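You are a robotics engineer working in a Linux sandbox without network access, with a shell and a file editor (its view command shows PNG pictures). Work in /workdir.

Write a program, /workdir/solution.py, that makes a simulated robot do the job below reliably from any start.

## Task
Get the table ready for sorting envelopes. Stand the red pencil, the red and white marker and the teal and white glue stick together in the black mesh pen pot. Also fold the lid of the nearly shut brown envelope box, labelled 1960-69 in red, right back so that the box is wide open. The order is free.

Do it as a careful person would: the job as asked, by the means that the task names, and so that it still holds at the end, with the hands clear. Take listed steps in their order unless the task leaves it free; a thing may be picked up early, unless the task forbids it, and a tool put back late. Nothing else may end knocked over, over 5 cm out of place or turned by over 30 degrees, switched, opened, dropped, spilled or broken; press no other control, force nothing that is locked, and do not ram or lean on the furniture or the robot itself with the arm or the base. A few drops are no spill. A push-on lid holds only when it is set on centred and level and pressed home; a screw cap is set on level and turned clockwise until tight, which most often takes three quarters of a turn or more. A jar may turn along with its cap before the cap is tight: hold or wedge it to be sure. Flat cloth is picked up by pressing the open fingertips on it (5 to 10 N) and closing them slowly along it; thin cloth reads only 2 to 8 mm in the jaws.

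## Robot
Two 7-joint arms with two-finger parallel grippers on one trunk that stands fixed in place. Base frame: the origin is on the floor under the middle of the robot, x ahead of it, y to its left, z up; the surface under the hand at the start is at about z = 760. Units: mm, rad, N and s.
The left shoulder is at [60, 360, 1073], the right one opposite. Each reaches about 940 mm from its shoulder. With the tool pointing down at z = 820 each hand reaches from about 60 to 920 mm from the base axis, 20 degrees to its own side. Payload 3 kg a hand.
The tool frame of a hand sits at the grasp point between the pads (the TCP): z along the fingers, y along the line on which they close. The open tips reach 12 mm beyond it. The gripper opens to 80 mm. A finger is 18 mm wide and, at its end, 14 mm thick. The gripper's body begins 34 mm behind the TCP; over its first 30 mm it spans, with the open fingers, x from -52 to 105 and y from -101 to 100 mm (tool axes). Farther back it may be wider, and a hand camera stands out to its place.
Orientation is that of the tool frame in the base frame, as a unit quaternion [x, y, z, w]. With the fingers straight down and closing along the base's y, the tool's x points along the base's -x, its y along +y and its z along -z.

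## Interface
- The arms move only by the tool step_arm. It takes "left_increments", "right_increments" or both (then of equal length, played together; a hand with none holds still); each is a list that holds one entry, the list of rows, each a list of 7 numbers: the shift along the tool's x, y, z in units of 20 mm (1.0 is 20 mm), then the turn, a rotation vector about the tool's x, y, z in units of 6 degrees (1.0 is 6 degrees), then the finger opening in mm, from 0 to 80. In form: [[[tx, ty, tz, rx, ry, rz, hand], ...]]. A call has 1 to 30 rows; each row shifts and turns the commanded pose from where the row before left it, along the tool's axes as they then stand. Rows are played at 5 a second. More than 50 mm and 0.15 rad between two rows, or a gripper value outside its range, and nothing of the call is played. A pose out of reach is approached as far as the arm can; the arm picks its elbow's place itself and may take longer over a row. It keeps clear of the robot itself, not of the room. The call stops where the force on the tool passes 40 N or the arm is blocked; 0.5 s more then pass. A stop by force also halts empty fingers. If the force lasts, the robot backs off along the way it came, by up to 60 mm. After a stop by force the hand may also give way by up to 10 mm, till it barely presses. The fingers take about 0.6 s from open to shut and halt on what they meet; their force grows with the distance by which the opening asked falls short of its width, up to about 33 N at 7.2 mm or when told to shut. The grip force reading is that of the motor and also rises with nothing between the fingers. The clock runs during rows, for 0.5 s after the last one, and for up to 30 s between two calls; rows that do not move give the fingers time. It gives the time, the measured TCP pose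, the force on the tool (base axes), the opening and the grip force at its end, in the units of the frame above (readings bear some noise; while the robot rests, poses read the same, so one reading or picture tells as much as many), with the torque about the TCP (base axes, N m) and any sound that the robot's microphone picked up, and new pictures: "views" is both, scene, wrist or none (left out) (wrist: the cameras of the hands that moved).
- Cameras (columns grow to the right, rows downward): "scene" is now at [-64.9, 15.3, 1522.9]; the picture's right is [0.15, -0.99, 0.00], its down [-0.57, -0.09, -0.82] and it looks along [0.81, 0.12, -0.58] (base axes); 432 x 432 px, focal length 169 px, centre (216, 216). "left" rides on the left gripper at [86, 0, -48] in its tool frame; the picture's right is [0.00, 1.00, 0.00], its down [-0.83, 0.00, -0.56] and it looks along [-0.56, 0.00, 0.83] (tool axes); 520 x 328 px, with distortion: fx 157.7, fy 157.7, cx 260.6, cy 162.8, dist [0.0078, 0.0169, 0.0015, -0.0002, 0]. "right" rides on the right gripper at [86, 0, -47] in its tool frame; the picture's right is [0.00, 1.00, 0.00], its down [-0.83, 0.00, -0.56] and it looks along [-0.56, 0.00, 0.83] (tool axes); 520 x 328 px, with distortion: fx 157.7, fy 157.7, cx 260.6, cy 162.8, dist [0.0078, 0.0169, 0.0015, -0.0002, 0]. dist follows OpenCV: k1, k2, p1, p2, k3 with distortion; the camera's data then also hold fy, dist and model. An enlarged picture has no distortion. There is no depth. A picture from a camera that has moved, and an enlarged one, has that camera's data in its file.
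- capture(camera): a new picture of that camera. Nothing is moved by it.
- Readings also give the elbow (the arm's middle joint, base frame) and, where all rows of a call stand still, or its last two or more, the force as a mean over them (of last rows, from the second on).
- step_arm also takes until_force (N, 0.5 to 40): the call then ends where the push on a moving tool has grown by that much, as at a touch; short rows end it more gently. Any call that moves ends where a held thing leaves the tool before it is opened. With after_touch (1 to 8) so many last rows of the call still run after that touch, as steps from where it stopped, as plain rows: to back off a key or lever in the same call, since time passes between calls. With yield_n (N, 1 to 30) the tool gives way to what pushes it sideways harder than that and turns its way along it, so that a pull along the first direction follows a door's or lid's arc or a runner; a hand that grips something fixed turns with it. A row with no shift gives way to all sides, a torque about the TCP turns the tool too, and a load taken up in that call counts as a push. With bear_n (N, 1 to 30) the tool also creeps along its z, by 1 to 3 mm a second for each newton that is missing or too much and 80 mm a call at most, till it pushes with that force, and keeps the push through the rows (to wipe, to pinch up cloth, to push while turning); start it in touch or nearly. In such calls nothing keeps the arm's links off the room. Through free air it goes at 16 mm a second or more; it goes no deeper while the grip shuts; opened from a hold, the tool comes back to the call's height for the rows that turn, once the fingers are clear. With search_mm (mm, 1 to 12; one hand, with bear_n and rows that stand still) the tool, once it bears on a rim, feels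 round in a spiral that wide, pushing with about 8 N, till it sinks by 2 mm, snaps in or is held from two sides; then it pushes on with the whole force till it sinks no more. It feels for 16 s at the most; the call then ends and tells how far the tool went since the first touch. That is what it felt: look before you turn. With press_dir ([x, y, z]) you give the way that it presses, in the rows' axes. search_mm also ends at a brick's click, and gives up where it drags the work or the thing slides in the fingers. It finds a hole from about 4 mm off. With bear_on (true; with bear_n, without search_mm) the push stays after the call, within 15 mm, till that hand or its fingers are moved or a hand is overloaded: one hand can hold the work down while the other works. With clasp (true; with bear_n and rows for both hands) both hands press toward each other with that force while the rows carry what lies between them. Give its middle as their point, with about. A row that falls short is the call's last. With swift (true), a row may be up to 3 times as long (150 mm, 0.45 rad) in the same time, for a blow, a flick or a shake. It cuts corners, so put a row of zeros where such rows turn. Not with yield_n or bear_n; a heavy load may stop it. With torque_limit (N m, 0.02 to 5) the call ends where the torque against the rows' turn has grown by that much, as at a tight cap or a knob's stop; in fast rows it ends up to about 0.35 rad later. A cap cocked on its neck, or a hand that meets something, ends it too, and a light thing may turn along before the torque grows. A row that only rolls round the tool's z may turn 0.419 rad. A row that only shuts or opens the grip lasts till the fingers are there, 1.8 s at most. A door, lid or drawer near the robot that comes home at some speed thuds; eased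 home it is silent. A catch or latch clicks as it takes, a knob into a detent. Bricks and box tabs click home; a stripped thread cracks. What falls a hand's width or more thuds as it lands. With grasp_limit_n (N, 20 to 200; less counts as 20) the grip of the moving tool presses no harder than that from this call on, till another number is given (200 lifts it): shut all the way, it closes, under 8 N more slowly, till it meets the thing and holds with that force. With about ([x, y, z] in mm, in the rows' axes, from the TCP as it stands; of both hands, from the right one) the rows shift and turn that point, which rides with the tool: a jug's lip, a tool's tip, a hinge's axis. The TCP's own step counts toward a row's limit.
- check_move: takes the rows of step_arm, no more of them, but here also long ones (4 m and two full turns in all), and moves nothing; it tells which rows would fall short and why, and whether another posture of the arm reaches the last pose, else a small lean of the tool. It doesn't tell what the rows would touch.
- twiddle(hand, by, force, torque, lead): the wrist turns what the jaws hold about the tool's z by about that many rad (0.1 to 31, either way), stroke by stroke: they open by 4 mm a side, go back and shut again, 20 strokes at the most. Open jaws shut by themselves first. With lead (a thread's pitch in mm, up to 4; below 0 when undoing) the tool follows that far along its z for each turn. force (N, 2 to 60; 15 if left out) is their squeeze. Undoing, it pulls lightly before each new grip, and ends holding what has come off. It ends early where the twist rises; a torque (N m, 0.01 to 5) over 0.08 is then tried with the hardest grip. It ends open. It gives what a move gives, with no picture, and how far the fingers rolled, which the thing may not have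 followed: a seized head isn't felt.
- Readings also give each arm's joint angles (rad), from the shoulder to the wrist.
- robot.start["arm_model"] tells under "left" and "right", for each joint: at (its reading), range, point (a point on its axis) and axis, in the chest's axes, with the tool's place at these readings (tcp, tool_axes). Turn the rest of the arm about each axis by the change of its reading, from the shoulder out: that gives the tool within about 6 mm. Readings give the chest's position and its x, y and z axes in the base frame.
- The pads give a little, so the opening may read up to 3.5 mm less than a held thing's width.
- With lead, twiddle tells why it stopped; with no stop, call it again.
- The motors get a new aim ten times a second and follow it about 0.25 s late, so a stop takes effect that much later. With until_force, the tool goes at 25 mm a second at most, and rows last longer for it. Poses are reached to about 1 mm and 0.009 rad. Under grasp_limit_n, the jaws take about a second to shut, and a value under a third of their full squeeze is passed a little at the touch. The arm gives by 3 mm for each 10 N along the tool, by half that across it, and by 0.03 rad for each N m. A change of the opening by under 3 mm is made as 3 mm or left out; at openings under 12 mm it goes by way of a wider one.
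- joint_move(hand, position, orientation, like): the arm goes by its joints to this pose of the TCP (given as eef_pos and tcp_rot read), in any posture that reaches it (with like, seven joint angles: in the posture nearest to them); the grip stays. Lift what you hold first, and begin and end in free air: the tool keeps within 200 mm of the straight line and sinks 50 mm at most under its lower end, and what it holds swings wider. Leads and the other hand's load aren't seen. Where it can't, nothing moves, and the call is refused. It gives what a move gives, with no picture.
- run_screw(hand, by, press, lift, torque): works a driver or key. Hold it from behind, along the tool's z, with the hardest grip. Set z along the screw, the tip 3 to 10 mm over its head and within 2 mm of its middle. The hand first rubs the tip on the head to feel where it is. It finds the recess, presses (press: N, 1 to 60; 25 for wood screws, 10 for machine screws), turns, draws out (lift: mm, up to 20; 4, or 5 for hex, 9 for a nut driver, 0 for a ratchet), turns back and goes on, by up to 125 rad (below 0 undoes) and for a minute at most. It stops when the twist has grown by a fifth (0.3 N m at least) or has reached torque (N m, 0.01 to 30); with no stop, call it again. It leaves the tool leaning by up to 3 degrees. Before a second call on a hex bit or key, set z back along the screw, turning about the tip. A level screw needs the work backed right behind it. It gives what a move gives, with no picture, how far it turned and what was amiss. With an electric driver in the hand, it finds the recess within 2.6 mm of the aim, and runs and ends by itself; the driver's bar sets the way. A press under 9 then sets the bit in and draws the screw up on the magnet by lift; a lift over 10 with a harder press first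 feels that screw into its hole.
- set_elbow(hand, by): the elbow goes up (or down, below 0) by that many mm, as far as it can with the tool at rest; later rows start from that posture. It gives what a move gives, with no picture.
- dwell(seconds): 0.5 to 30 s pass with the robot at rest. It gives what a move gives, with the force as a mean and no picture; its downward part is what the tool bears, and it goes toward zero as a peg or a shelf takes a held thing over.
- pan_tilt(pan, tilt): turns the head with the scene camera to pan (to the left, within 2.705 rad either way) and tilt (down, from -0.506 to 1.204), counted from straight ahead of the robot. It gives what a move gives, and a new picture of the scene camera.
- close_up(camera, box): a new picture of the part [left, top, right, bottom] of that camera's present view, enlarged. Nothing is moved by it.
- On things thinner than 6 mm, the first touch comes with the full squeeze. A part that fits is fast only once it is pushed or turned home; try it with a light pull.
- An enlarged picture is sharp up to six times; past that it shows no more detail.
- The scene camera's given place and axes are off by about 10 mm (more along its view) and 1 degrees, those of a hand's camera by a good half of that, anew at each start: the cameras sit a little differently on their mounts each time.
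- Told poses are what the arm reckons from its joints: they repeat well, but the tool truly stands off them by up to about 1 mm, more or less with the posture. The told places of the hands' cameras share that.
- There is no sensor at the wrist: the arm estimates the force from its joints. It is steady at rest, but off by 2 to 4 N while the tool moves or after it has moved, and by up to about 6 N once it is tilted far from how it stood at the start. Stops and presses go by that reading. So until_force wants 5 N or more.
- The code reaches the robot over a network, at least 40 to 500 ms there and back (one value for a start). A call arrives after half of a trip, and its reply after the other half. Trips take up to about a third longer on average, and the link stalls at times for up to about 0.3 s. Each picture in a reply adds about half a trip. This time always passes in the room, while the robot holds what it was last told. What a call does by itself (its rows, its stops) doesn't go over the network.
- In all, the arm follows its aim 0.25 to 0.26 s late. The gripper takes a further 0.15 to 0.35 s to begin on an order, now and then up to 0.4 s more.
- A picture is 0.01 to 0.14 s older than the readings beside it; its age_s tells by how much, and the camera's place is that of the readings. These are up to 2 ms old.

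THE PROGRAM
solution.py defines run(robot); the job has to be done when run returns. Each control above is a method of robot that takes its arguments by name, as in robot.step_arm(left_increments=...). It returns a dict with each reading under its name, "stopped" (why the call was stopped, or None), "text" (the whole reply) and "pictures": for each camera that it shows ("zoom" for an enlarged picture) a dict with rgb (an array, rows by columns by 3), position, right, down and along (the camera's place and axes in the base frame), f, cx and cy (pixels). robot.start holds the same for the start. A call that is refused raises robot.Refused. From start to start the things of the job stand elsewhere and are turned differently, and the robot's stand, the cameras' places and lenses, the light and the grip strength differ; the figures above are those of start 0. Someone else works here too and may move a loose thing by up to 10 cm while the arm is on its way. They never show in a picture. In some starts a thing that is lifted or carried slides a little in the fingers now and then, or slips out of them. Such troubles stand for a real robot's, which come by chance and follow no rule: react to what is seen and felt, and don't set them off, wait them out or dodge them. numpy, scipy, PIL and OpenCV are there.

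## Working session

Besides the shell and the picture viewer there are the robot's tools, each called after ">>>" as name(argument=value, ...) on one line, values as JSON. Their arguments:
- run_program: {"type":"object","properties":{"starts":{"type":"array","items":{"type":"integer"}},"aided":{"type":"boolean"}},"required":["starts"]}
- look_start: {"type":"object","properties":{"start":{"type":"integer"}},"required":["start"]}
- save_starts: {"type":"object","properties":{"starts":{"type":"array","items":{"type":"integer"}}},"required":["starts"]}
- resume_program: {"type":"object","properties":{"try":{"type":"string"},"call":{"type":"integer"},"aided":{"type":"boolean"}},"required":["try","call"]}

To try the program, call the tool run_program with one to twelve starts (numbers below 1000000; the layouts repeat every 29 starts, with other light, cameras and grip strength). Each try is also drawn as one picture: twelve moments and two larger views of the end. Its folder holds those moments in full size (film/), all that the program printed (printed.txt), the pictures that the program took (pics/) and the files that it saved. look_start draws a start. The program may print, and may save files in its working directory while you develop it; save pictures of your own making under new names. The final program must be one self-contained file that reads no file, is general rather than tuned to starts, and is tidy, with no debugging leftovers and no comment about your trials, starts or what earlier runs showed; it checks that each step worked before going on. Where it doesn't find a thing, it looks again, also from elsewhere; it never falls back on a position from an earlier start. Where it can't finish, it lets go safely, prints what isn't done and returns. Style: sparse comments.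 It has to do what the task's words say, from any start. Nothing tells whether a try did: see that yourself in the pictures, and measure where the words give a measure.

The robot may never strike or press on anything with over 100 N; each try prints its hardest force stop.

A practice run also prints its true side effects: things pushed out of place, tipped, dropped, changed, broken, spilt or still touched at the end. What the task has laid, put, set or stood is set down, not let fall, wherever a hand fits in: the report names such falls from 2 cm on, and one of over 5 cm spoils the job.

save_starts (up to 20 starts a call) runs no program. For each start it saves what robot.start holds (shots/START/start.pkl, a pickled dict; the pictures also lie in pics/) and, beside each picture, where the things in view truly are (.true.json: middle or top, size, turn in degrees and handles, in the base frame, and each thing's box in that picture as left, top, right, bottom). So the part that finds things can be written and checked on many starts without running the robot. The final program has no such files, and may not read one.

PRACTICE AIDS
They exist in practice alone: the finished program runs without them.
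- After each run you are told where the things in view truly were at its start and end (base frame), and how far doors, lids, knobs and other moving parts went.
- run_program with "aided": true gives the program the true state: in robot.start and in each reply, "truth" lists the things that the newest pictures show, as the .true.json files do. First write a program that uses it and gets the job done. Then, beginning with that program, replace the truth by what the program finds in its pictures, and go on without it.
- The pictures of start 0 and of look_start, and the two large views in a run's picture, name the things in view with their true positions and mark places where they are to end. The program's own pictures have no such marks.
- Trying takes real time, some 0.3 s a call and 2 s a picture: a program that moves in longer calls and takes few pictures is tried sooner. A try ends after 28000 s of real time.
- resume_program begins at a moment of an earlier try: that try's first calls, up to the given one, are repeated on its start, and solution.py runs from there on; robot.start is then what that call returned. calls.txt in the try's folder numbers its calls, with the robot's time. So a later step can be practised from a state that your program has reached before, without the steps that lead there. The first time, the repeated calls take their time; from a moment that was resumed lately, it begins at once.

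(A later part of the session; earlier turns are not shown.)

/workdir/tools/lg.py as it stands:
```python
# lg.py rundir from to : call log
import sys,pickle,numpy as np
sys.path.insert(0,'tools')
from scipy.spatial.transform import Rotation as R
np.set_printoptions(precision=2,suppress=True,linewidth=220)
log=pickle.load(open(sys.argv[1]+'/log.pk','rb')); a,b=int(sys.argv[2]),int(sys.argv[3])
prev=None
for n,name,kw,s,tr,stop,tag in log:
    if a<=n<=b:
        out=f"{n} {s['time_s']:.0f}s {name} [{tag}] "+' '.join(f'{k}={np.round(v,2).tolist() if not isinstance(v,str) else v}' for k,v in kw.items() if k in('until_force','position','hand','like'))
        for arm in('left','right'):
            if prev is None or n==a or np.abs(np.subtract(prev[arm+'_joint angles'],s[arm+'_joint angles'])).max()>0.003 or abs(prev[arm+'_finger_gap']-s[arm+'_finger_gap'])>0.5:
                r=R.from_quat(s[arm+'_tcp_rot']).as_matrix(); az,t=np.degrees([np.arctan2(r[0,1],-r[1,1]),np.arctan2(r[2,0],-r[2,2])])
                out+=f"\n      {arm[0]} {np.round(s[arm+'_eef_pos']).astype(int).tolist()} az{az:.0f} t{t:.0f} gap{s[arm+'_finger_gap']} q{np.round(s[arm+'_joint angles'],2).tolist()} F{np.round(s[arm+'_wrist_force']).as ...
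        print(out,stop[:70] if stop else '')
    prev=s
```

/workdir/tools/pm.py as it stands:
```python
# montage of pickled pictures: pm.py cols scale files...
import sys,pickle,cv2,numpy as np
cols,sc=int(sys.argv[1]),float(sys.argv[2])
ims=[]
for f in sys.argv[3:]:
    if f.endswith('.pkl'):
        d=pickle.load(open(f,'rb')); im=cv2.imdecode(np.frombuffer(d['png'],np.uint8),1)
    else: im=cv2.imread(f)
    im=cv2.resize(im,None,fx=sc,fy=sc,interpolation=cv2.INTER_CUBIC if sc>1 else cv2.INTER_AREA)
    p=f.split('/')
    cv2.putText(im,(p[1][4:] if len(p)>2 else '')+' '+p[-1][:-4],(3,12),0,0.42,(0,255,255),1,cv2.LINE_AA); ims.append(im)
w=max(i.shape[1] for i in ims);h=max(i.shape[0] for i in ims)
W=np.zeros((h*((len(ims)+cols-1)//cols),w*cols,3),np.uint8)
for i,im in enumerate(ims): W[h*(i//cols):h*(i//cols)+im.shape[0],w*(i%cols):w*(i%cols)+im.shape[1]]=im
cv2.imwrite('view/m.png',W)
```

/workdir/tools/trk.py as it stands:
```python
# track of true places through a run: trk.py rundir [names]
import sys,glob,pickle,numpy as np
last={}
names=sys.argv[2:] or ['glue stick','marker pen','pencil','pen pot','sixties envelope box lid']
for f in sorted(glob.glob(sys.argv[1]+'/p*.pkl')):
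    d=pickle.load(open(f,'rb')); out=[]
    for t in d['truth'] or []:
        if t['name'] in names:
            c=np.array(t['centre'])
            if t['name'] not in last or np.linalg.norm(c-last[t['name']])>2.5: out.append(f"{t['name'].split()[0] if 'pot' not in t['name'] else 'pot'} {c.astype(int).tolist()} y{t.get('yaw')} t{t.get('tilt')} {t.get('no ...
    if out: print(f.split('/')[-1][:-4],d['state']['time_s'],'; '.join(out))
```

```bash
cd /workdir && python tools/lg.py runs/015_start25 100 134 | grep -v close_up; python tools/trk.py runs/015_start25
```

```text
100 195s joint_move [locate-marker] hand=right position=[607.26, -39.81, 1063.59] like=[0.54, 0.33, 0.17, 1.69, -0.66, 1.31, -1.15]
      l [300, 680, 1199] az180 t0 gap0.0 q[-0.79, -0.51, -0.11, 2.24, -0.05, 1.4, -0.88] F[-1, -2, -1]
      r [608, -41, 1063] az-60 t34 gap0.0 q[0.52, 0.33, 0.19, 1.7, -0.67, 1.32, -1.15] F[2, 0, 2] 
101 197s step_arm [locate-marker] 
      r [607, -38, 1064] az-60 t34 gap0.0 q[0.52, 0.33, 0.19, 1.69, -0.67, 1.32, -1.14] F[2, 0, 1] 
103 202s joint_move [pushclear-marker] hand=right position=[300.0, -680.0, 1200.0] like=[-0.82, -0.51, -0.09, 2.24, -0.04, 1.4, -0.89]
      r [300, -680, 1200] az180 t-0 gap0.0 q[-0.79, -0.51, -0.11, 2.24, -0.06, 1.4, -0.87] F[1, 1, 0] 
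104 203s step_arm [pushclear-marker] 
      r [300, -680, 1201] az-180 t0 gap0.0 q[-0.79, -0.5, -0.11, 2.24, -0.05, 1.41, -0.88] F[1, 1, 1] 
105 204s step_arm [pushclear-marker]  
106 208s joint_move [pushclear-marker] hand=left position=[586.09, 1.84, 1060.0] like=[0.65, 0.15, -0.02, 2.0, -0.3, 0.73, 0.83]
      l [586, 2, 1060] az180 t-20 gap0.0 q[0.64, 0.15, -0.0, 2.0, -0.31, 0.74, 0.84] F[1, -2, -2] 
107 210s step_arm [pushclear-marker] 
      l [586, 1, 822] az-180 t-20 gap0.0 q[0.7, 0.57, -0.12, 2.05, -0.52, 0.26, 1.1] F[0, 0, -1] 
108 212s step_arm [pushclear-marker] until_force=6.0
      l [586, 2, 780] az-180 t-20 gap0.0 q[0.73, 0.68, -0.16, 2.02, -0.54, 0.19, 1.14] F[0, -2, 1] 
109 213s step_arm [pushclear-marker] until_force=6.0
      l [586, 2, 777] az-180 t-20 gap0.0 q[0.73, 0.68, -0.16, 2.01, -0.54, 0.2, 1.14] F[1, 0, 0] 
110 219s step_arm [pushclear-marker] until_force=8
      l [646, -103, 778] az180 t-20 gap0.0 q[0.72, 0.92, -0.04, 1.52, -0.42, 0.46, 1.05] F[0, -1, 0] 
111 220s step_arm [pushclear-marker] 
      l [644, -98, 778] az180 t-20 gap0.0 q[0.72, 0.91, -0.05, 1.55, -0.42, 0.45, 1.05] F[2, -3, -2] 
112 222s step_arm [pushclear-marker] 
      l [643, -99, 1059] az180 t-20 gap0.0 q[0.68, 0.48, 0.04, 1.51, -0.3, 0.91, 0.87] F[2, -2, -2] 
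113 225s joint_move [locate-marker] hand=left position=[639.64, -24.66, 1063.17] like=[0.56, 0.51, -0.17, 1.43, 0.69, 1.34, 1.25]
      l [639, -25, 1063] az-120 t34 gap0.0 q[0.56, 0.5, -0.16, 1.44, 0.68, 1.34, 1.26] F[0, -1, 2] 
114 226s step_arm [locate-marker] 
      l [640, -24, 1064] az-120 t35 gap0.0 q[0.55, 0.51, -0.15, 1.43, 0.69, 1.35, 1.25] F[-3, -1, 1] 
116 230s joint_move [stand-marker] hand=left position=[300.0, 680.0, 1200.0] like=[-0.82, -0.51, -0.09, 2.24, -0.04, 1.4, -0.89]
      l [300, 680, 1200] az180 t-0 gap0.0 q[-0.79, -0.51, -0.11, 2.24, -0.05, 1.4, -0.88] F[1, -1, 0] 
117 232s step_arm [stand-marker] 
      l [300, 679, 1200] az180 t0 gap0.0 q[-0.79, -0.51, -0.1, 2.24, -0.05, 1.4, -0.88] F[0, -1, 0] 
118 233s step_arm [stand-marker] 
      r [300, -680, 1200] az-180 t0 gap40.0 q[-0.79, -0.5, -0.11, 2.24, -0.05, 1.41, -0.88] F[1, 1, 0] 
119 237s joint_move [stand-marker] hand=right position=[536.92, -143.02, 1060.0] like=[0.27, -0.13, -0.01, 2.37, 1.0, 0.88, 1.28]
      r [537, -143, 1059] az84 t44 gap40.0 q[0.23, -0.13, 0.04, 2.37, 1.0, 0.88, 1.27] F[2, 1, 1] 
120 239s step_arm [stand-marker] 
      r [538, -143, 875] az84 t44 gap40.0 q[0.23, 0.26, 0.06, 2.35, 1.36, 0.71, 0.8] F[2, 2, 27] 
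121 240s step_arm [recover] 
      r [535, -160, 884] az84 t44 gap40.0 q[0.22, 0.22, 0.04, 2.39, 1.33, 0.73, 0.8] F[1, 1, -1] 
122 242s step_arm [recover] 
      r [534, -160, 1061] az84 t44 gap40.0 q[0.19, -0.15, 0.03, 2.38, 0.99, 0.91, 1.26] F[2, 2, -1] 
123 243s step_arm [inspectpot] 
      r [535, -160, 1074] az84 t44 gap40.0 q[0.19, -0.17, 0.02, 2.37, 0.97, 0.93, 1.28] F[2, 2, 0] 
124 244s joint_move [inspectpot] hand=right position=[477.42, -127.55, 1073.59] like=[0.22, -0.29, 0.13, 2.46, 0.78, 0.91, 1.44]
      r [478, -128, 1073] az90 t34 gap40.0 q[0.22, -0.29, 0.13, 2.46, 0.78, 0.91, 1.44] F[2, 1, 0] 
125 245s step_arm [inspectpot]  
127 247s joint_move [inspectpot] hand=right position=[478.12, -166.75, 1073.59] like=[0.13, -0.32, 0.12, 2.48, 0.77, 0.97, 1.38]
      r [478, -167, 1074] az90 t34 gap40.0 q[0.13, -0.32, 0.12, 2.48, 0.77, 0.98, 1.38] F[2, 2, -1] 
128 248s step_arm [inspectpot]  
130 250s joint_move [locate-marker] hand=right position=[541.82, -140.5, 1063.59] like=[0.19, -0.1, 0.09, 2.28, 0.75, 0.93, 1.4]
      r [542, -140, 1064] az90 t34 gap40.0 q[0.13, -0.1, 0.14, 2.28, 0.75, 0.94, 1.4] F[1, 1, 0] 
131 251s step_arm [locate-marker] 
      r [541, -141, 1064] az90 t34 gap40.0 q[0.14, -0.11, 0.14, 2.29, 0.76, 0.93, 1.4] F[1, 2, 0] 
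133 256s joint_move [stand-marker] hand=right position=[300.0, -680.0, 1200.0] like=[-0.82, -0.51, -0.09, 2.24, -0.04, 1.4, -0.89]
      r [300, -680, 1200] az-180 t-0 gap40.0 q[-0.79, -0.51, -0.11, 2.24, -0.05, 1.4, -0.88] F[2, 2, 0] 
134 257s step_arm [stand-marker] 
      r [300, -679, 1199] az-180 t0 gap40.0 q[-0.79, -0.51, -0.11, 2.24, -0.05, 1.41, -0.88] F[2, 1, 1] 
p000_left_ 0.0 glue [579, 298, 808] y-178.0 t0 ; pot [477, -84, 809] y-138.0 t0 ; marker [617, -65, 769] y-94.0 t0 ; pencil [594, 33, 764] y6.0 t0 ; sixties [889, 35, 907] yNone tNone 18.2
p060_left_z_hasslid 107.3 glue [548, 13, 828] y-178.0 t0 
p062_left_z_insert 110.0 glue [488, -91, 925] y-177.0 t7 
p071_left_z_inspectpot 127.4 glue [495, -95, 812] y-179.0 t0 
p098_scene_checklid 190.7 sixties [889, 253, 894] yNone tNone 180.1
p115_left_z_locate-marker 225.6 glue [493, -137, 812] y163.0 t0 ; pot [478, -121, 809] y-156.0 t0 ; marker [542, -98, 770] y-97.0 t54 
p126_right_z_inspectpot 245.3 glue [492, -140, 812] y162.0 t0 
p148_left_z_hasslid 283.2 marker [599, -65, 888] y91.0 t66 
p150_left_z_insert 287.1 marker [487, -106, 943] y-146.0 t90 
p162_right_z_inspectpot 310.7 marker [486, -107, 831] y-39.0 t90 
p180_left_z_hasslid 339.7 pencil [519, -20, 834] y30.0 t35 
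p182_left_z_insert 343.7 pencil [460, -124, 966] y-70.0 t90 
p194_right_z_inspectpot 368.9 pencil [448, -120, 849] y-18.0 t82 
```

```bash
cd /workdir && ls runs/015_start20 | head -60 | tr '\n' ' '; python tools/pm.py 2 1.2 runs/015_start20/p048* runs/015_start20/p057* runs/015_start20/p068* runs/015_start20/p043*
```

```text
calls.txt film film.png log.pk notes.pk p000_left_.pkl p000_right_.pkl p000_scene_.pkl p005_left_calibrate.pkl p007_left_calibrate.pkl p009_left_calibrate.pkl p011_left_calibrate.pkl p013_left_calibrate.pkl p015_left_calibrate.pkl p020_right_calibrate.pkl p022_right_calibrate.pkl p024_right_calibrate.pkl p026_right_calibrate.pkl p028_right_calibrate.pkl p030_right_calibrate.pkl p033_scene_survey.pkl p034_scene_z_survey.pkl p035_scene_z_survey.pkl p036_scene_z_survey.pkl p039_right_z_measurebox.pkl p043_right_z_inspectpot.pkl p048_left_z_locate-glue.pkl p051_scene_survey.pkl p052_scene_z_survey.pkl p053_scene_z_survey.pkl p054_scene_z_survey.pkl p057_left_z_locate-glue.pkl p062_right_z_locate-glue.pkl p065_right_z_locate-glue.pkl p068_right_z_locate-glue.pkl p073_right_z_inspectpot.pkl p076_scene_survey.pkl p077_scene_z_survey.pkl p078_scene_z_survey.pkl p079_scene_z_survey.pkl p082_left_z_locate-glue.pkl p087_right_z_locate-glue.pkl p090_right_z_locate-glue.pkl p093_right_z_locate-glue.pkl p098_right_z_inspectpot.pkl p101_scene_survey.pkl p102_scene_z_survey.pkl p103_scene_z_survey.pkl p104_scene_z_survey.pkl p107_left_z_locate-glue.pkl p112_right_z_locate-glue.pkl p115_right_z_locate-glue.pkl p118_right_z_locate-glue.pkl p123_right_z_inspectpot.pkl p126_scene_survey.pkl p127_scene_z_survey.pkl p128_scene_z_survey.pkl p129_scene_z_survey.pkl p132_left_z_locate-glue.pkl p137_right_z_locate-glue.pkl 
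```

View /workdir/view/m.png

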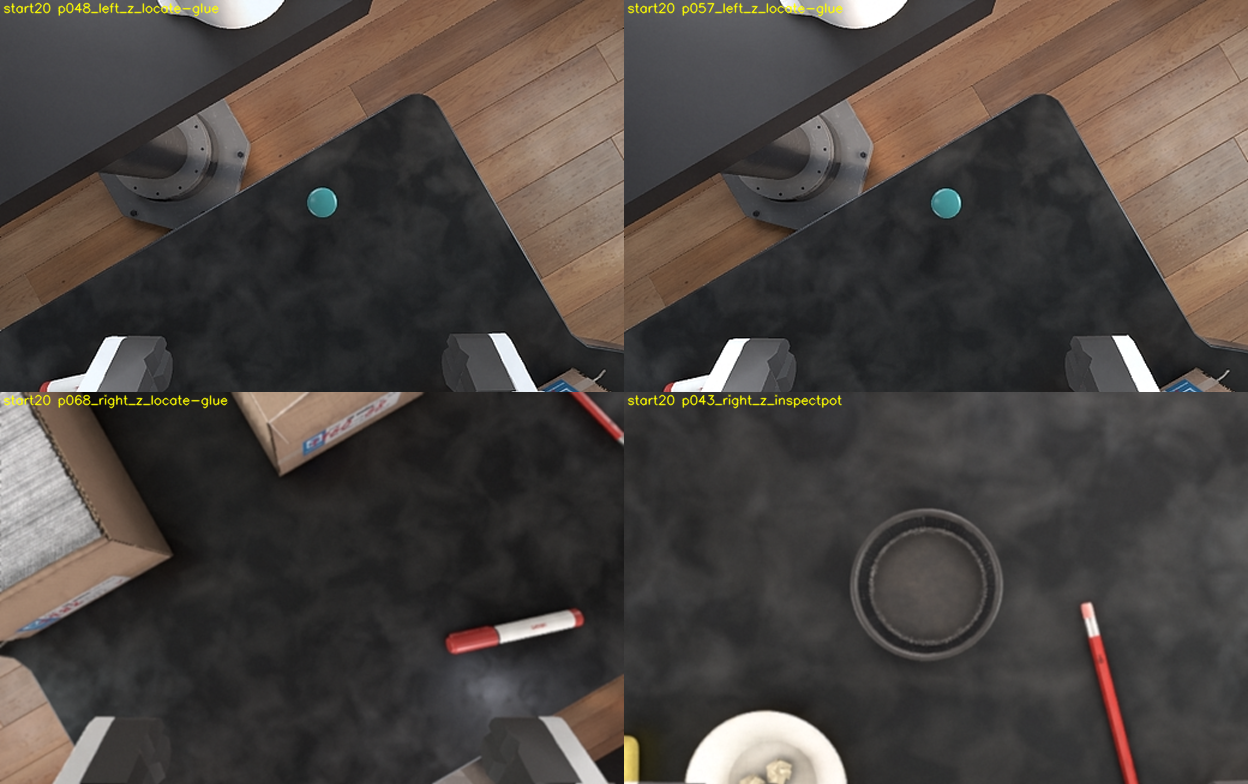

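```bash
cd /workdir && python tools/lg.py runs/015_start4 44 122 | grep -v "close_up\|check_move" | cut -c1-170; python tools/trk.py runs/015_start4 | head -14
```

```text
44 74s joint_move [locate-glue] hand=right position=[300.0, -680.0, 1200.0] like=[-0.82, -0.51, -0.09, 2.24, -0.04, 1.4, -0.89]
      l [301, 680, 1200] az180 t0 gap80.0 q[-0.79, -0.5, -0.11, 2.24, -0.06, 1.41, -0.88] F[0, 0, -1]
      r [300, -680, 1199] az-180 t0 gap80.0 q[-0.78, -0.5, -0.11, 2.24, -0.06, 1.41, -0.88] F[-1, 0, 0] 
45 75s step_arm [locate-glue] 
      r [300, -679, 1201] az180 t-0 gap80.0 q[-0.79, -0.52, -0.11, 2.25, -0.05, 1.4, -0.87] F[0, -1, 0] 
46 77s joint_move [locate-glue] hand=left position=[413.18, 424.91, 1062.78] like=[0.11, -0.38, -0.04, 2.49, -0.5, 1.41, -0.79]
      l [413, 425, 1062] az120 t34 gap80.0 q[0.1, -0.38, -0.03, 2.5, -0.5, 1.41, -0.79] F[0, 0, 2] 
47 78s step_arm [locate-glue] 
      l [413, 425, 1064] az120 t34 gap80.0 q[0.1, -0.38, -0.03, 2.49, -0.49, 1.42, -0.8] F[0, -1, 2] 
49 80s step_arm [stand-glue] 
      l [413, 425, 1064] az120 t34 gap65.0 q[0.1, -0.38, -0.03, 2.49, -0.49, 1.42, -0.8] F[1, -1, 2] 
50 84s joint_move [stand-glue] hand=left position=[383.6, 437.16, 1060.0] like=[-1.41, -1.25, 0.94, 2.64, 0.87, 1.56, 1.86]
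      l [384, 437, 1060] az-15 t0 gap65.0 q[-1.45, -1.3, 0.96, 2.64, 0.91, 1.61, 1.83] F[-1, 0, 0] 
51 85s step_arm [stand-glue] 
      l [383, 438, 930] az-15 t-0 gap65.0 q[-1.43, -1.27, 1.32, 2.8, 1.23, 1.37, 1.78] F[0, 1, 0] 
53 89s step_arm [closeon-glue] until_force=7
      l [384, 437, 878] az-15 t-0 gap65.0 q[-1.48, -1.23, 1.5, 2.81, 1.39, 1.27, 1.76] F[0, 0, 0] 
55 91s step_arm [closeon-glue] until_force=7
      l [383, 437, 843] az-15 t0 gap65.0 q[-1.52, -1.22, 1.63, 2.8, 1.52, 1.22, 1.72] F[0, 0, 0] 
57 93s step_arm [closeon-glue] 
      l [383, 437, 843] az-15 t0 gap23.9 q[-1.52, -1.22, 1.63, 2.8, 1.52, 1.22, 1.72] F[0, 1, 0] 
68 100s step_arm [carry] 
      l [493, 1, 860] az-150 t0 gap23.9 q[-1.23, -1.16, 1.78, 2.07, 1.28, 1.21, 0.47] F[0, -2, 0] 
70 101s step_arm [comeover] 
      l [493, 0, 858] az-150 t0 gap23.9 q[-1.23, -1.15, 1.79, 2.07, 1.29, 1.2, 0.46] F[0, -2, 0] 
71 102s step_arm [setdown] until_force=6.0
      l [493, 0, 849] az-150 t0 gap23.9 q[-1.24, -1.16, 1.81, 2.07, 1.31, 1.19, 0.46] F[0, -1, 0] 
72 104s step_arm [setdown] until_force=6.0
      l [493, 0, 843] az-150 t0 gap23.9 q[-1.24, -1.17, 1.82, 2.06, 1.31, 1.18, 0.46] F[-1, -1, 1] stopped in row 9 (left hand): the force on the tool changed by as much
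73 106s step_arm [setdown] 
      l [493, 0, 843] az-150 t0 gap43.9 q[-1.24, -1.17, 1.82, 2.06, 1.31, 1.18, 0.46] F[-1, 0, 1] 
74 107s step_arm [setdown] 
      l [492, 0, 883] az-150 t0 gap43.9 q[-1.21, -1.12, 1.74, 2.07, 1.24, 1.23, 0.48] F[1, 0, -1] 
75 108s step_arm [setdown] 
      l [493, 0, 1000] az-150 t1 gap43.9 q[-1.14, -1.03, 1.52, 2.01, 1.06, 1.4, 0.54] F[1, 0, -1] 
76 109s step_arm [recover] 
      l [493, 0, 1025] az-150 t1 gap43.9 q[-1.14, -1.01, 1.48, 1.99, 1.02, 1.44, 0.56] F[-1, 1, 1] 
77 110s step_arm [recover] 
      l [494, -1, 1060] az-150 t1 gap43.9 q[-1.14, -0.99, 1.43, 1.94, 0.98, 1.49, 0.57] F[2, 0, -1] 
78 114s joint_move [inspectpot] hand=left position=[300.0, 680.0, 1200.0] like=[-0.82, -0.51, -0.09, 2.24, -0.04, 1.4, -0.89]
      l [300, 681, 1199] az180 t-0 gap43.9 q[-0.8, -0.51, -0.11, 2.24, -0.05, 1.4, -0.88] F[1, -1, 0] 
79 114s step_arm [inspectpot] 
      l [300, 679, 1200] az-180 t-0 gap43.9 q[-0.8, -0.51, -0.1, 2.25, -0.05, 1.4, -0.88] F[1, -1, 0] 
80 117s joint_move [inspectpot] hand=right position=[400.73, -299.93, 1072.8] like=[0.42, -0.33, -0.03, 2.4, -0.36, 1.56, -0.56]
      r [401, -300, 1073] az-120 t34 gap80.0 q[0.4, -0.33, -0.02, 2.4, -0.36, 1.56, -0.57] F[-1, 0, -1] 
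81 118s step_arm [inspectpot]  
83 120s joint_move [locate-glue] hand=right position=[469.45, 39.12, 1062.8] like=[0.81, 0.22, 0.14, 1.83, -0.57, 1.41, -0.95]
      r [470, 37, 1063] az-60 t34 gap80.0 q[0.79, 0.22, 0.17, 1.83, -0.57, 1.41, -0.95] F[0, 0, 0] 
84 122s step_arm [locate-glue] 
      r [468, 41, 1063] az-60 t34 gap80.0 q[0.79, 0.22, 0.17, 1.82, -0.57, 1.42, -0.95] F[0, -1, 1] 
86 126s joint_move [stand-glue] hand=right position=[300.0, -680.0, 1200.0] like=[-0.82, -0.51, -0.09, 2.24, -0.04, 1.4, -0.89]
      r [300, -680, 1200] az-180 t-0 gap80.0 q[-0.79, -0.51, -0.11, 2.24, -0.05, 1.41, -0.88] F[0, -1, 0] 
87 127s step_arm [stand-glue]  
88 128s step_arm [stand-glue] 
      l [300, 679, 1201] az-180 t-0 gap46.9 q[-0.8, -0.51, -0.1, 2.24, -0.05, 1.4, -0.88] F[0, 1, -1] 
89 132s joint_move [stand-glue] hand=left position=[440.52, -40.07, 1060.0] like=[0.9, 0.08, 0.13, 2.08, -0.83, 1.23, -1.07]
      l [441, -41, 1060] az37 t44 gap46.9 q[0.9, 0.08, 0.14, 2.07, -0.84, 1.23, -1.07] F[2, -2, -1] 
90 133s step_arm [stand-glue] 
      l [440, -40, 866] az37 t44 gap46.9 q[0.89, 0.42, 0.12, 2.12, -1.04, 1.0, -0.74] F[1, -3, -1] 
92 135s step_arm [stand-glue] 
      l [440, -39, 866] az36 t44 gap65.0 q[0.89, 0.42, 0.12, 2.12, -1.04, 1.0, -0.74] F[1, -2, -1] 
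93 137s step_arm [stand-glue] 
      l [440, -40, 1061] az36 t44 gap65.0 q[0.86, 0.08, 0.18, 2.08, -0.84, 1.23, -1.08] F[3, -2, -1] 
94 139s joint_move [stand-glue] hand=left position=[490.64, -1.62, 1060.0] like=[0.4, 0.06, 0.3, 2.03, -0.02, 1.06, -1.91]
      l [491, -1, 1060] az30 t-0 gap65.0 q[0.63, 0.05, 0.07, 2.03, -0.0, 1.06, -1.92] F[0, -1, 0] 
95 140s step_arm [stand-glue] 
      l [490, -2, 930] az30 t-0 gap65.0 q[0.62, 0.23, 0.08, 2.16, -0.03, 0.75, -1.9] F[0, -1, 2] 
97 143s step_arm [closeon-glue] until_force=7
      l [491, -1, 878] az30 t0 gap65.0 q[0.61, 0.33, 0.08, 2.18, -0.04, 0.64, -1.89] F[1, 0, 0] 
99 146s step_arm [closeon-glue] until_force=7
      l [491, -1, 842] az30 t0 gap65.0 q[0.62, 0.41, 0.08, 2.17, -0.06, 0.57, -1.87] F[0, 0, 2] 
101 148s step_arm [closeon-glue] 
      l [491, -1, 843] az30 t0 gap23.9 q[0.62, 0.41, 0.08, 2.17, -0.06, 0.57, -1.87] F[0, 0, 2] 
103 151s step_arm [carry] 
      l [428, -241, 863] az30 t0 gap23.9 q[0.94, 0.72, 0.1, 1.56, -0.09, 0.86, -1.54] F[2, 0, -1]
      r [300, -680, 1200] az180 t0 gap80.0 q[-0.79, -0.51, -0.11, 2.24, -0.06, 1.41, -0.87] F[-1, -1, -1] 
105 154s step_arm [comeover] 
      l [372, -344, 958] az30 t-7 gap23.8 q[1.0, 0.85, 0.2, 1.09, -0.03, 1.2, -1.47] F[-1, 0, -1] 
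107 158s step_arm [insert] until_force=6.0
      l [372, -342, 864] az30 t-7 gap23.8 q[1.02, 0.95, 0.16, 1.16, -0.02, 1.03, -1.49] F[0, 2, 1] 
108 161s step_arm [insert] until_force=6.0
      l [372, -344, 851] az30 t-7 gap23.8 q[1.03, 0.99, 0.16, 1.13, -0.02, 1.03, -1.49] F[1, 1, 0] 
109 163s step_arm [insert] 
      l [372, -344, 850] az30 t-7 gap29.8 q[1.03, 0.99, 0.16, 1.13, -0.02, 1.03, -1.49] F[1, 1, 0] 
110 164s step_arm [insert] 
      l [376, -342, 890] az30 t-7 gap29.8 q[1.02, 0.93, 0.17, 1.13, -0.02, 1.09, -1.48] F[-1, 0, 0] 
111 165s step_arm [insert] 
      l [376, -341, 1001] az30 t-7 gap29.8 q[1.01, 0.83, 0.19, 1.02, -0.03, 1.3, -1.47] F[1, 0, 0] 
112 166s step_arm [inspectpot] 
      l [376, -341, 1072] az30 t-7 gap29.8 q[1.02, 0.85, 0.2, 0.79, -0.04, 1.5, -1.46] F[0, 1, 0] 
114 170s joint_move [survey] hand=left position=[300.0, 680.0, 1200.0] like=[-0.82, -0.51, -0.09, 2.24, -0.04, 1.4, -0.89]
      l [299, 680, 1200] az-180 t-0 gap29.8 q[-0.79, -0.51, -0.11, 2.24, -0.05, 1.4, -0.88] F[0, -1, -2] 
115 171s step_arm [survey]  
116 172s pan_tilt [survey]  
120 176s joint_move [inspectpot] hand=right position=[392.33, -287.11, 1072.8] like=[0.45, -0.34, -0.03, 2.41, -0.34, 1.57, -0.53]
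      r [392, -287, 1073] az-120 t34 gap80.0 q[0.43, -0.34, -0.01, 2.41, -0.34, 1.57, -0.54] F[0, 0, 0] 
121 177s step_arm [inspectpot] 
      r [392, -287, 1073] az-120 t34 gap80.0 q[0.43, -0.34, -0.01, 2.41, -0.34, 1.57, -0.54] F[0, 0, 0] 
p000_left_ 0.0 glue [385, 439, 808] y-38.0 t0 ; pot [379, -338, 809] y-20.0 t0 ; marker [452, 32, 769] y109.0 t0 ; pencil [469, 245, 764] y12.0 t0 ; sixties [889, 85, 907] yNone tNone 18.2
p069_left_z_hasslid 99.9 glue [493, 0, 826] y-174.0 t1 
p082_right_z_inspectpot 117.7 glue [492, -2, 808] y-174.0 t0 
p104_left_z_hasslid 151.3 glue [429, -241, 829] y-174.0 t1 
p106_left_z_insert 153.6 glue [369, -345, 924] y-174.0 t7 
p116_scene_survey 172.1 glue [365, -351, 812] y-175.0 t0 ; pot [378, -341, 809] y-20.0 t0 
p147_scene_checklid 229.4 sixties [890, 304, 894] yNone tNone 180.1
p164_left_z_hasslid 251.6 marker [457, -237, 831] y74.0 t46 
p166_left_z_insert 254.5 marker [398, -343, 943] y-86.0 t92 
p178_right_z_inspectpot 276.0 marker [397, -343, 831] y-115.0 t90 
p198_right_z_hasslid 309.5 pencil [433, -221, 845] y74.0 t44 
p200_right_z_insert 312.6 pencil [375, -324, 967] y6.0 t90 
p210_right_z_inspectpot 331.9 pencil [372, -309, 849] y-73.0 t97 
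```

```bash
cd /workdir && grep -v "check:" runs/015_start7/printed.txt; grep "check:" runs/015_start7/printed.txt | head -3| cut -c1-250; python tools/trk.py runs/015_start7; python tools/lg.py runs/015_start7 205 257 | grep -v "close_up\|check_move" | cut -c1-170
```

```text
[68] glue l [411. 250.] 0 
[74] glue l [415. 250.] 0 
the left arm cannot carry the glue stick there
[90] setdown
[112] no grasp
[112] pushclear-glue
the hand has no room at the glue stick
[119] glue l [473. 179.] 0 
[123] glue l [472. 176.] 0 
[145] foldlid
[176] mark r [388.  50.] 35 
[208] penc l [308.  96.] 44 
the left arm fell short
[224] setdown
[225] slid (np.int64(-9), np.int64(-28))
the left arm cannot carry the pencil there
[233] setdown
the left arm cannot carry the pencil there
Done.
real 535 cpu 20 calls 257
   [83] check: left hand would fall short: row 16, 17 (row 16: joint 1 at its end (1 is at the shoulder); short by 133.0 mm and 0.087 rad; another posture of the arm reaches the last pose)
   [84] check: left hand would fall short: row 16, 17 (row 16: joint 1 at its end (1 is at the shoulder); short by 133.0 mm and 0.087 rad; another posture of the arm reaches the last pose)
   [85] check: left hand would fall short: row 16, 17 (row 16: joint 1 at its end (1 is at the shoulder); short by 132.0 mm and 0.087 rad; another posture of the arm reaches the last pose)
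p000_left_ 0.0 glue [412, 250, 808] y-100.0 t0 ; pot [329, -203, 809] y-136.0 t0 ; marker [394, 3, 769] y96.0 t0 ; pencil [323, 154, 764] y77.0 t0 ; sixties [789, 35, 907] yNone tNone 18.2
p094_left_z_hasslid 151.8 glue [473, 179, 829] y-56.0 t1 
p107_right_z_inspectpot 174.9 glue [473, 178, 808] y-56.0 t0 
p134_left_z_hasslid 220.7 glue [452, -164, 829] y-56.0 t1 
p136_left_z_insert 223.5 glue [340, -203, 925] y-56.0 t7 
p145_left_z_inspectpot 240.3 glue [349, -201, 812] y-57.0 t0 
p172_scene_checklid 304.3 sixties [789, 254, 894] yNone tNone 180.1
p191_right_z_hasslid 336.4 marker [343, -69, 826] y136.0 t35 
p193_right_z_insert 340.3 marker [322, -188, 943] y-122.0 t90 
p203_right_z_inspectpot 360.9 marker [322, -186, 831] y137.0 t90 
p223_left_z_hasslid 392.3 pencil [341, -97, 845] y-30.0 t44 
p225_left_z_hasslid 396.0 pencil [321, -212, 1008] y-34.0 t89 
p255_right_z_inspectpot 432.1 pencil [340, -215, 836] y158.0 t119 
205 365s step_arm [locate-pencil] 
      l [300, 680, 1200] az-180 t0 gap0.0 q[-0.79, -0.5, -0.1, 2.24, -0.06, 1.41, -0.87] F[1, 1, 0]
      r [300, -680, 1200] az-180 t0 gap31.1 q[-0.79, -0.5, -0.1, 2.24, -0.06, 1.41, -0.88] F[0, -1, 0] 
206 369s joint_move [locate-pencil] hand=left position=[323.0, 110.68, 1063.67] like=[0.98, -0.26, -0.04, 2.35, -0.34, 1.55, -0.52]
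      l [323, 111, 1064] az90 t34 gap0.0 q[0.99, -0.26, -0.04, 2.36, -0.34, 1.55, -0.52] F[0, 0, -1] 
207 370s step_arm [locate-pencil]  
209 372s step_arm [stand-pencil] 
      l [323, 111, 1064] az90 t34 gap30.0 q[0.99, -0.26, -0.04, 2.35, -0.34, 1.55, -0.52] F[-1, 0, -1] 
210 374s joint_move [stand-pencil] hand=left position=[308.2, 95.62, 1060.0] like=[0.98, -0.2, 0.1, 2.34, -0.46, 1.61, -0.6]
      l [308, 96, 1060] az76 t44 gap30.0 q[1.04, -0.2, 0.04, 2.34, -0.47, 1.61, -0.6] F[-1, 0, -2] 
211 375s step_arm [stand-pencil] 
      l [308, 96, 866] az77 t44 gap30.0 q[1.0, 0.18, 0.04, 2.46, -0.55, 1.18, -0.36] F[-2, 0, -2] 
213 379s step_arm [closeon-pencil] until_force=7
      l [309, 95, 814] az77 t44 gap30.0 q[0.99, 0.32, 0.04, 2.44, -0.6, 1.07, -0.29] F[-2, 2, -1] 
215 382s step_arm [closeon-pencil] until_force=7
      l [308, 96, 778] az77 t44 gap30.0 q[0.99, 0.42, 0.03, 2.42, -0.63, 1.01, -0.24] F[0, 0, -2] 
217 384s step_arm [closeon-pencil] until_force=6.0
      l [308, 96, 776] az77 t44 gap30.0 q[0.99, 0.43, 0.03, 2.41, -0.64, 1.01, -0.24] F[-1, 0, -1] 
218 386s step_arm [closeon-pencil] 
      l [308, 96, 776] az77 t44 gap5.9 q[0.99, 0.43, 0.03, 2.41, -0.64, 1.01, -0.24] F[-1, 0, -1] 
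222 392s step_arm [carry] 
      l [311, -80, 895] az-30 t0 gap5.9 q[0.78, 0.17, 0.27, 2.38, -0.08, 0.6, -2.55] F[0, 0, 0] 
224 396s step_arm [comeover] 
      l [331, -217, 1069] az-30 t-45 gap5.9 q[0.89, 1.05, 0.34, 0.49, 0.19, 2.28, -2.43] F[-1, 1, -1] 
243 408s step_arm [recover] until_force=6.0
      l [331, -218, 979] az-30 t-45 gap5.9 q[0.84, 0.94, 0.32, 0.92, 0.16, 1.98, -2.53] F[-2, 0, 0] 
244 414s step_arm [recover] until_force=6.0
      l [332, -218, 910] az-30 t-45 gap5.9 q[0.84, 1.0, 0.32, 0.99, 0.14, 1.85, -2.57] F[-2, 1, -1] stopped in row 26 (left hand): the force on the tool changed by as muc
245 416s step_arm [recover] 
      l [332, -218, 910] az-30 t-45 gap25.9 q[0.84, 1.0, 0.32, 0.99, 0.14, 1.85, -2.57] F[-2, 1, -2] 
246 418s step_arm [recover] 
      l [351, -229, 941] az-30 t-45 gap25.9 q[0.87, 1.15, 0.32, 0.63, 0.12, 2.06, -2.54] F[-1, 1, -2] 
247 419s step_arm [recover] 
      l [350, -229, 970] az-30 t-45 gap25.9 q[0.89, 1.2, 0.34, 0.47, 0.12, 2.17, -2.51] F[-2, 1, -1] 
248 420s step_arm [recover]  
249 421s step_arm [recover] 
      l [350, -227, 980] az-30 t-45 gap25.9 q[0.9, 1.22, 0.34, 0.41, 0.12, 2.2, -2.5] F[-2, 1, -1] 
250 422s step_arm [inspectpot] 
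      l [348, -225, 997] az-30 t-44 gap25.9 q[0.84, 1.13, 0.47, 0.55, 0.03, 2.16, -2.47] F[-2, 0, -2] 
251 426s joint_move [inspectpot] hand=left position=[300.0, 680.0, 1200.0] like=[-0.82, -0.51, -0.09, 2.24, -0.04, 1.4, -0.89]
      l [299, 680, 1200] az-180 t0 gap25.9 q[-0.78, -0.51, -0.12, 2.24, -0.06, 1.41, -0.87] F[-1, 0, 1] 
252 427s step_arm [inspectpot]  
253 431s joint_move [inspectpot] hand=right position=[330.15, -155.38, 1073.53] like=[0.9, -0.36, -0.03, 2.44, -0.38, 1.55, -0.59]
      r [330, -156, 1074] az-90 t34 gap31.1 q[0.87, -0.37, 0.0, 2.44, -0.37, 1.55, -0.6] F[1, -2, 1] 
254 432s step_arm [inspectpot] 
      r [331, -154, 1074] az-90 t34 gap31.1 q[0.86, -0.36, 0.0, 2.43, -0.37, 1.55, -0.6] F[1, -3, 1] 
256 436s joint_move [] hand=right position=[300.0, -680.0, 1200.0] like=[-0.82, -0.51, -0.09, 2.24, -0.04, 1.4, -0.89]
      r [300, -680, 1200] az180 t0 gap31.1 q[-0.79, -0.51, -0.11, 2.24, -0.05, 1.41, -0.87] F[0, 0, -1] 
257 438s step_arm []  
```

```bash
cd /workdir && ls runs/015_start10/p1[2-4]* runs/015_start8/p22* runs/015_start20/p57* | tr '\n' ' '; python tools/pm.py 3 0.9 runs/015_start10/p123* runs/015_start10/p125* runs/015_start10/p13*inspect* runs/015_start8/p22[2-5]* runs/015_start20/p57[3-6]* runs/015_start7/p225*; python tools/trk.py runs/015_start10 'marker pen'
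```

```text
runs/015_start10/p123_left_z_hasslid.pkl runs/015_start10/p125_left_z_insert.pkl runs/015_start10/p129_left_z_insert.pkl runs/015_start10/p133_left_z_insert.pkl runs/015_start10/p145_right_z_inspectpot.pkl runs/015_start10/p148_right_z_locate-marker.pkl runs/015_start20/p574_left_z_hasslid.pkl runs/015_start20/p576_left_z_insert.pkl runs/015_start20/p577_left_z_hasslid.pkl runs/015_start8/p223_left_z_hasslid.pkl runs/015_start8/p225_left_z_insert.pkl runs/015_start8/p226_left_z_hasslid.pkl runs/015_start8/p229_left_z_hasslid.pkl p000_left_ 0.0 marker [346, -19, 769] y140.0 t0 
p123_left_z_hasslid 206.7 marker [505, -141, 831] y165.0 t44 
p125_left_z_insert 209.7 marker [560, -243, 966] y164.0 t80 
p129_left_z_insert 214.8 marker [551, -260, 967] y165.0 t80 
p133_left_z_insert 220.0 marker [553, -226, 966] y164.0 t80 
p145_right_z_inspectpot 242.2 marker [556, -251, 826] y113.0 t83 [ WARN:0@0.019] global loadsave.cpp:275 findDecoder imread_('runs/015_start10/p13*inspect*'): can't open/read file: check file path/integrity
Traceback (most recent call last):
  File "/workdir/tools/pm.py", line 9, in <module>
    im=cv2.resize(im,None,fx=sc,fy=sc,interpolation=cv2.INTER_CUBIC if sc>1 else cv2.INTER_AREA)
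cv2.error: OpenCV(4.12.0) /io/opencv/modules/imgproc/src/resize.cpp:4208: error: (-215:Assertion failed) !ssize.empty() in function 'resize'
```

View /workdir/view/m.png

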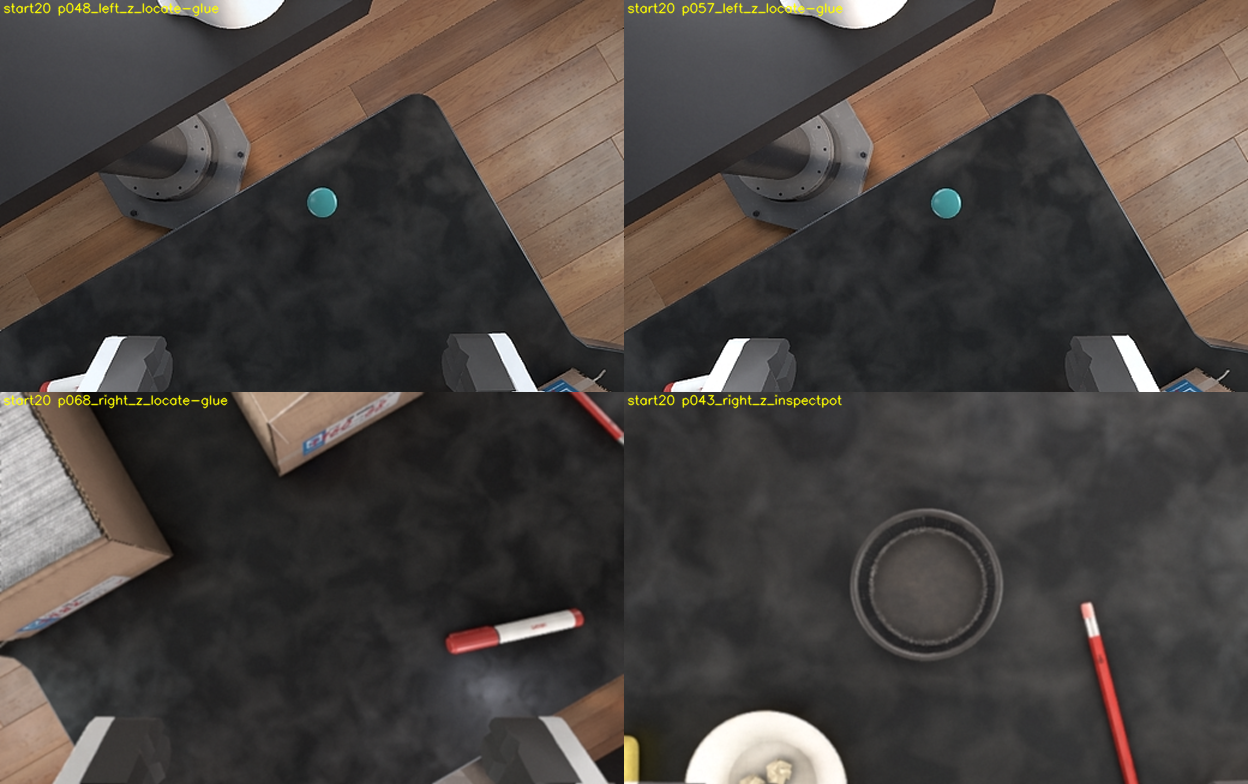

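```bash
cd /workdir && python tools/pm.py 3 0.9 runs/015_start10/p123* runs/015_start10/p125* runs/015_start10/p145* runs/015_start8/p22[35]* runs/015_start8/p2[45]*inspect* runs/015_start20/p57[46]* runs/015_start7/p225*; python tools/lg.py runs/015_start10 121 145 | grep -v close_up | cut -c1-200
```

```text
121 203s check_move [carry] 
      l [383, -52, 778] az140 t44 gap15.6 q[0.88, 0.83, -0.02, 1.61, 0.12, 1.47, 0.1] F[-1, 0, 3]
      r [300, -680, 1200] az180 t-0 gap0.0 q[-0.79, -0.51, -0.1, 2.24, -0.05, 1.4, -0.87] F[0, 0, 1] 
122 207s step_arm [carry] 
      l [534, -151, 871] az165 t0 gap15.6 q[0.96, 0.69, -0.16, 1.59, 0.13, 0.87, 0.49] F[-2, 1, 0] 
124 210s step_arm [comeover] 
      l [559, -245, 1016] az165 t-36 gap15.6 q[1.25, 0.62, -0.41, 1.56, -0.32, 0.53, 0.95] F[0, 0, -3] 
126 213s step_arm [insert] until_force=6.0
      l [560, -245, 977] az165 t-36 gap15.6 q[1.25, 0.68, -0.42, 1.57, -0.33, 0.47, 0.98] F[0, 0, -2] stopped in row 11 (left hand): the force on the tool changed by as muc
127 214s step_arm [insert] 
      l [558, -245, 1017] az165 t-36 gap15.6 q[1.25, 0.62, -0.41, 1.56, -0.32, 0.53, 0.95] F[1, 1, -2] 
128 215s step_arm [comeover] 
      l [551, -261, 1017] az165 t-36 gap15.6 q[1.26, 0.64, -0.4, 1.52, -0.32, 0.55, 0.96] F[1, 0, -1] 
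130 218s step_arm [insert] until_force=6.0
      l [552, -262, 978] az165 t-36 gap15.6 q[1.25, 0.7, -0.4, 1.53, -0.33, 0.48, 0.99] F[0, 0, 0] stopped in row 11 (left hand): the force on the tool changed by as muc
131 219s step_arm [insert] 
      l [549, -263, 1016] az166 t-36 gap15.6 q[1.26, 0.65, -0.4, 1.5, -0.33, 0.57, 0.98] F[1, 0, -2] 
132 220s step_arm [comeover] 
      l [552, -228, 1017] az165 t-36 gap15.6 q[1.27, 0.56, -0.43, 1.65, -0.36, 0.49, 0.98] F[1, 1, -3] 
134 225s step_arm [insert] until_force=6.0
      l [551, -228, 910] az165 t-36 gap15.6 q[1.26, 0.74, -0.44, 1.67, -0.38, 0.32, 1.07] F[2, 0, -2] 
135 228s step_arm [insert] until_force=6.0
      l [551, -228, 898] az165 t-36 gap15.6 q[1.27, 0.76, -0.45, 1.66, -0.39, 0.3, 1.09] F[1, 0, -2] 
136 229s step_arm [insert] 
      l [554, -220, 900] az165 t-36 gap15.6 q[1.23, 0.74, -0.42, 1.71, -0.37, 0.22, 1.08] F[0, 1, -2] 
137 230s step_arm [insert] 
      l [554, -220, 900] az165 t-36 gap27.8 q[1.23, 0.74, -0.42, 1.71, -0.37, 0.22, 1.08] F[0, 1, -2] 
138 232s step_arm [insert] 
      l [537, -213, 934] az165 t-36 gap27.8 q[1.28, 0.63, -0.45, 1.79, -0.39, 0.25, 1.09] F[0, -1, -1] 
139 233s step_arm [insert] 
      l [536, -213, 1000] az165 t-36 gap27.8 q[1.27, 0.51, -0.43, 1.78, -0.38, 0.37, 1.03] F[0, 0, -2] 
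140 234s step_arm [inspectpot] 
      l [536, -213, 1061] az165 t-36 gap27.8 q[1.26, 0.43, -0.41, 1.74, -0.36, 0.49, 0.97] F[0, 0, -2] 
141 238s joint_move [inspectpot] hand=left position=[300.0, 680.0, 1200.0] like=[-0.82, -0.51, -0.09, 2.24, -0.04, 1.4, -0.89]
      l [300, 679, 1200] az180 t-0 gap27.8 q[-0.8, -0.51, -0.1, 2.25, -0.05, 1.4, -0.88] F[0, 0, 1] 
142 239s step_arm [inspectpot] 
      l [300, 681, 1201] az-180 t0 gap27.8 q[-0.8, -0.5, -0.1, 2.24, -0.06, 1.41, -0.87] F[-1, -1, 0] 
143 241s joint_move [inspectpot] hand=right position=[552.85, -202.89, 1073.5] like=[0.38, 0.07, 0.11, 1.99, -0.53, 1.42, -0.9]
      r [553, -203, 1073] az-90 t34 gap0.0 q[0.25, 0.07, 0.25, 1.99, -0.54, 1.42, -0.9] F[0, 0, 1] 
144 242s step_arm [inspectpot]  
```

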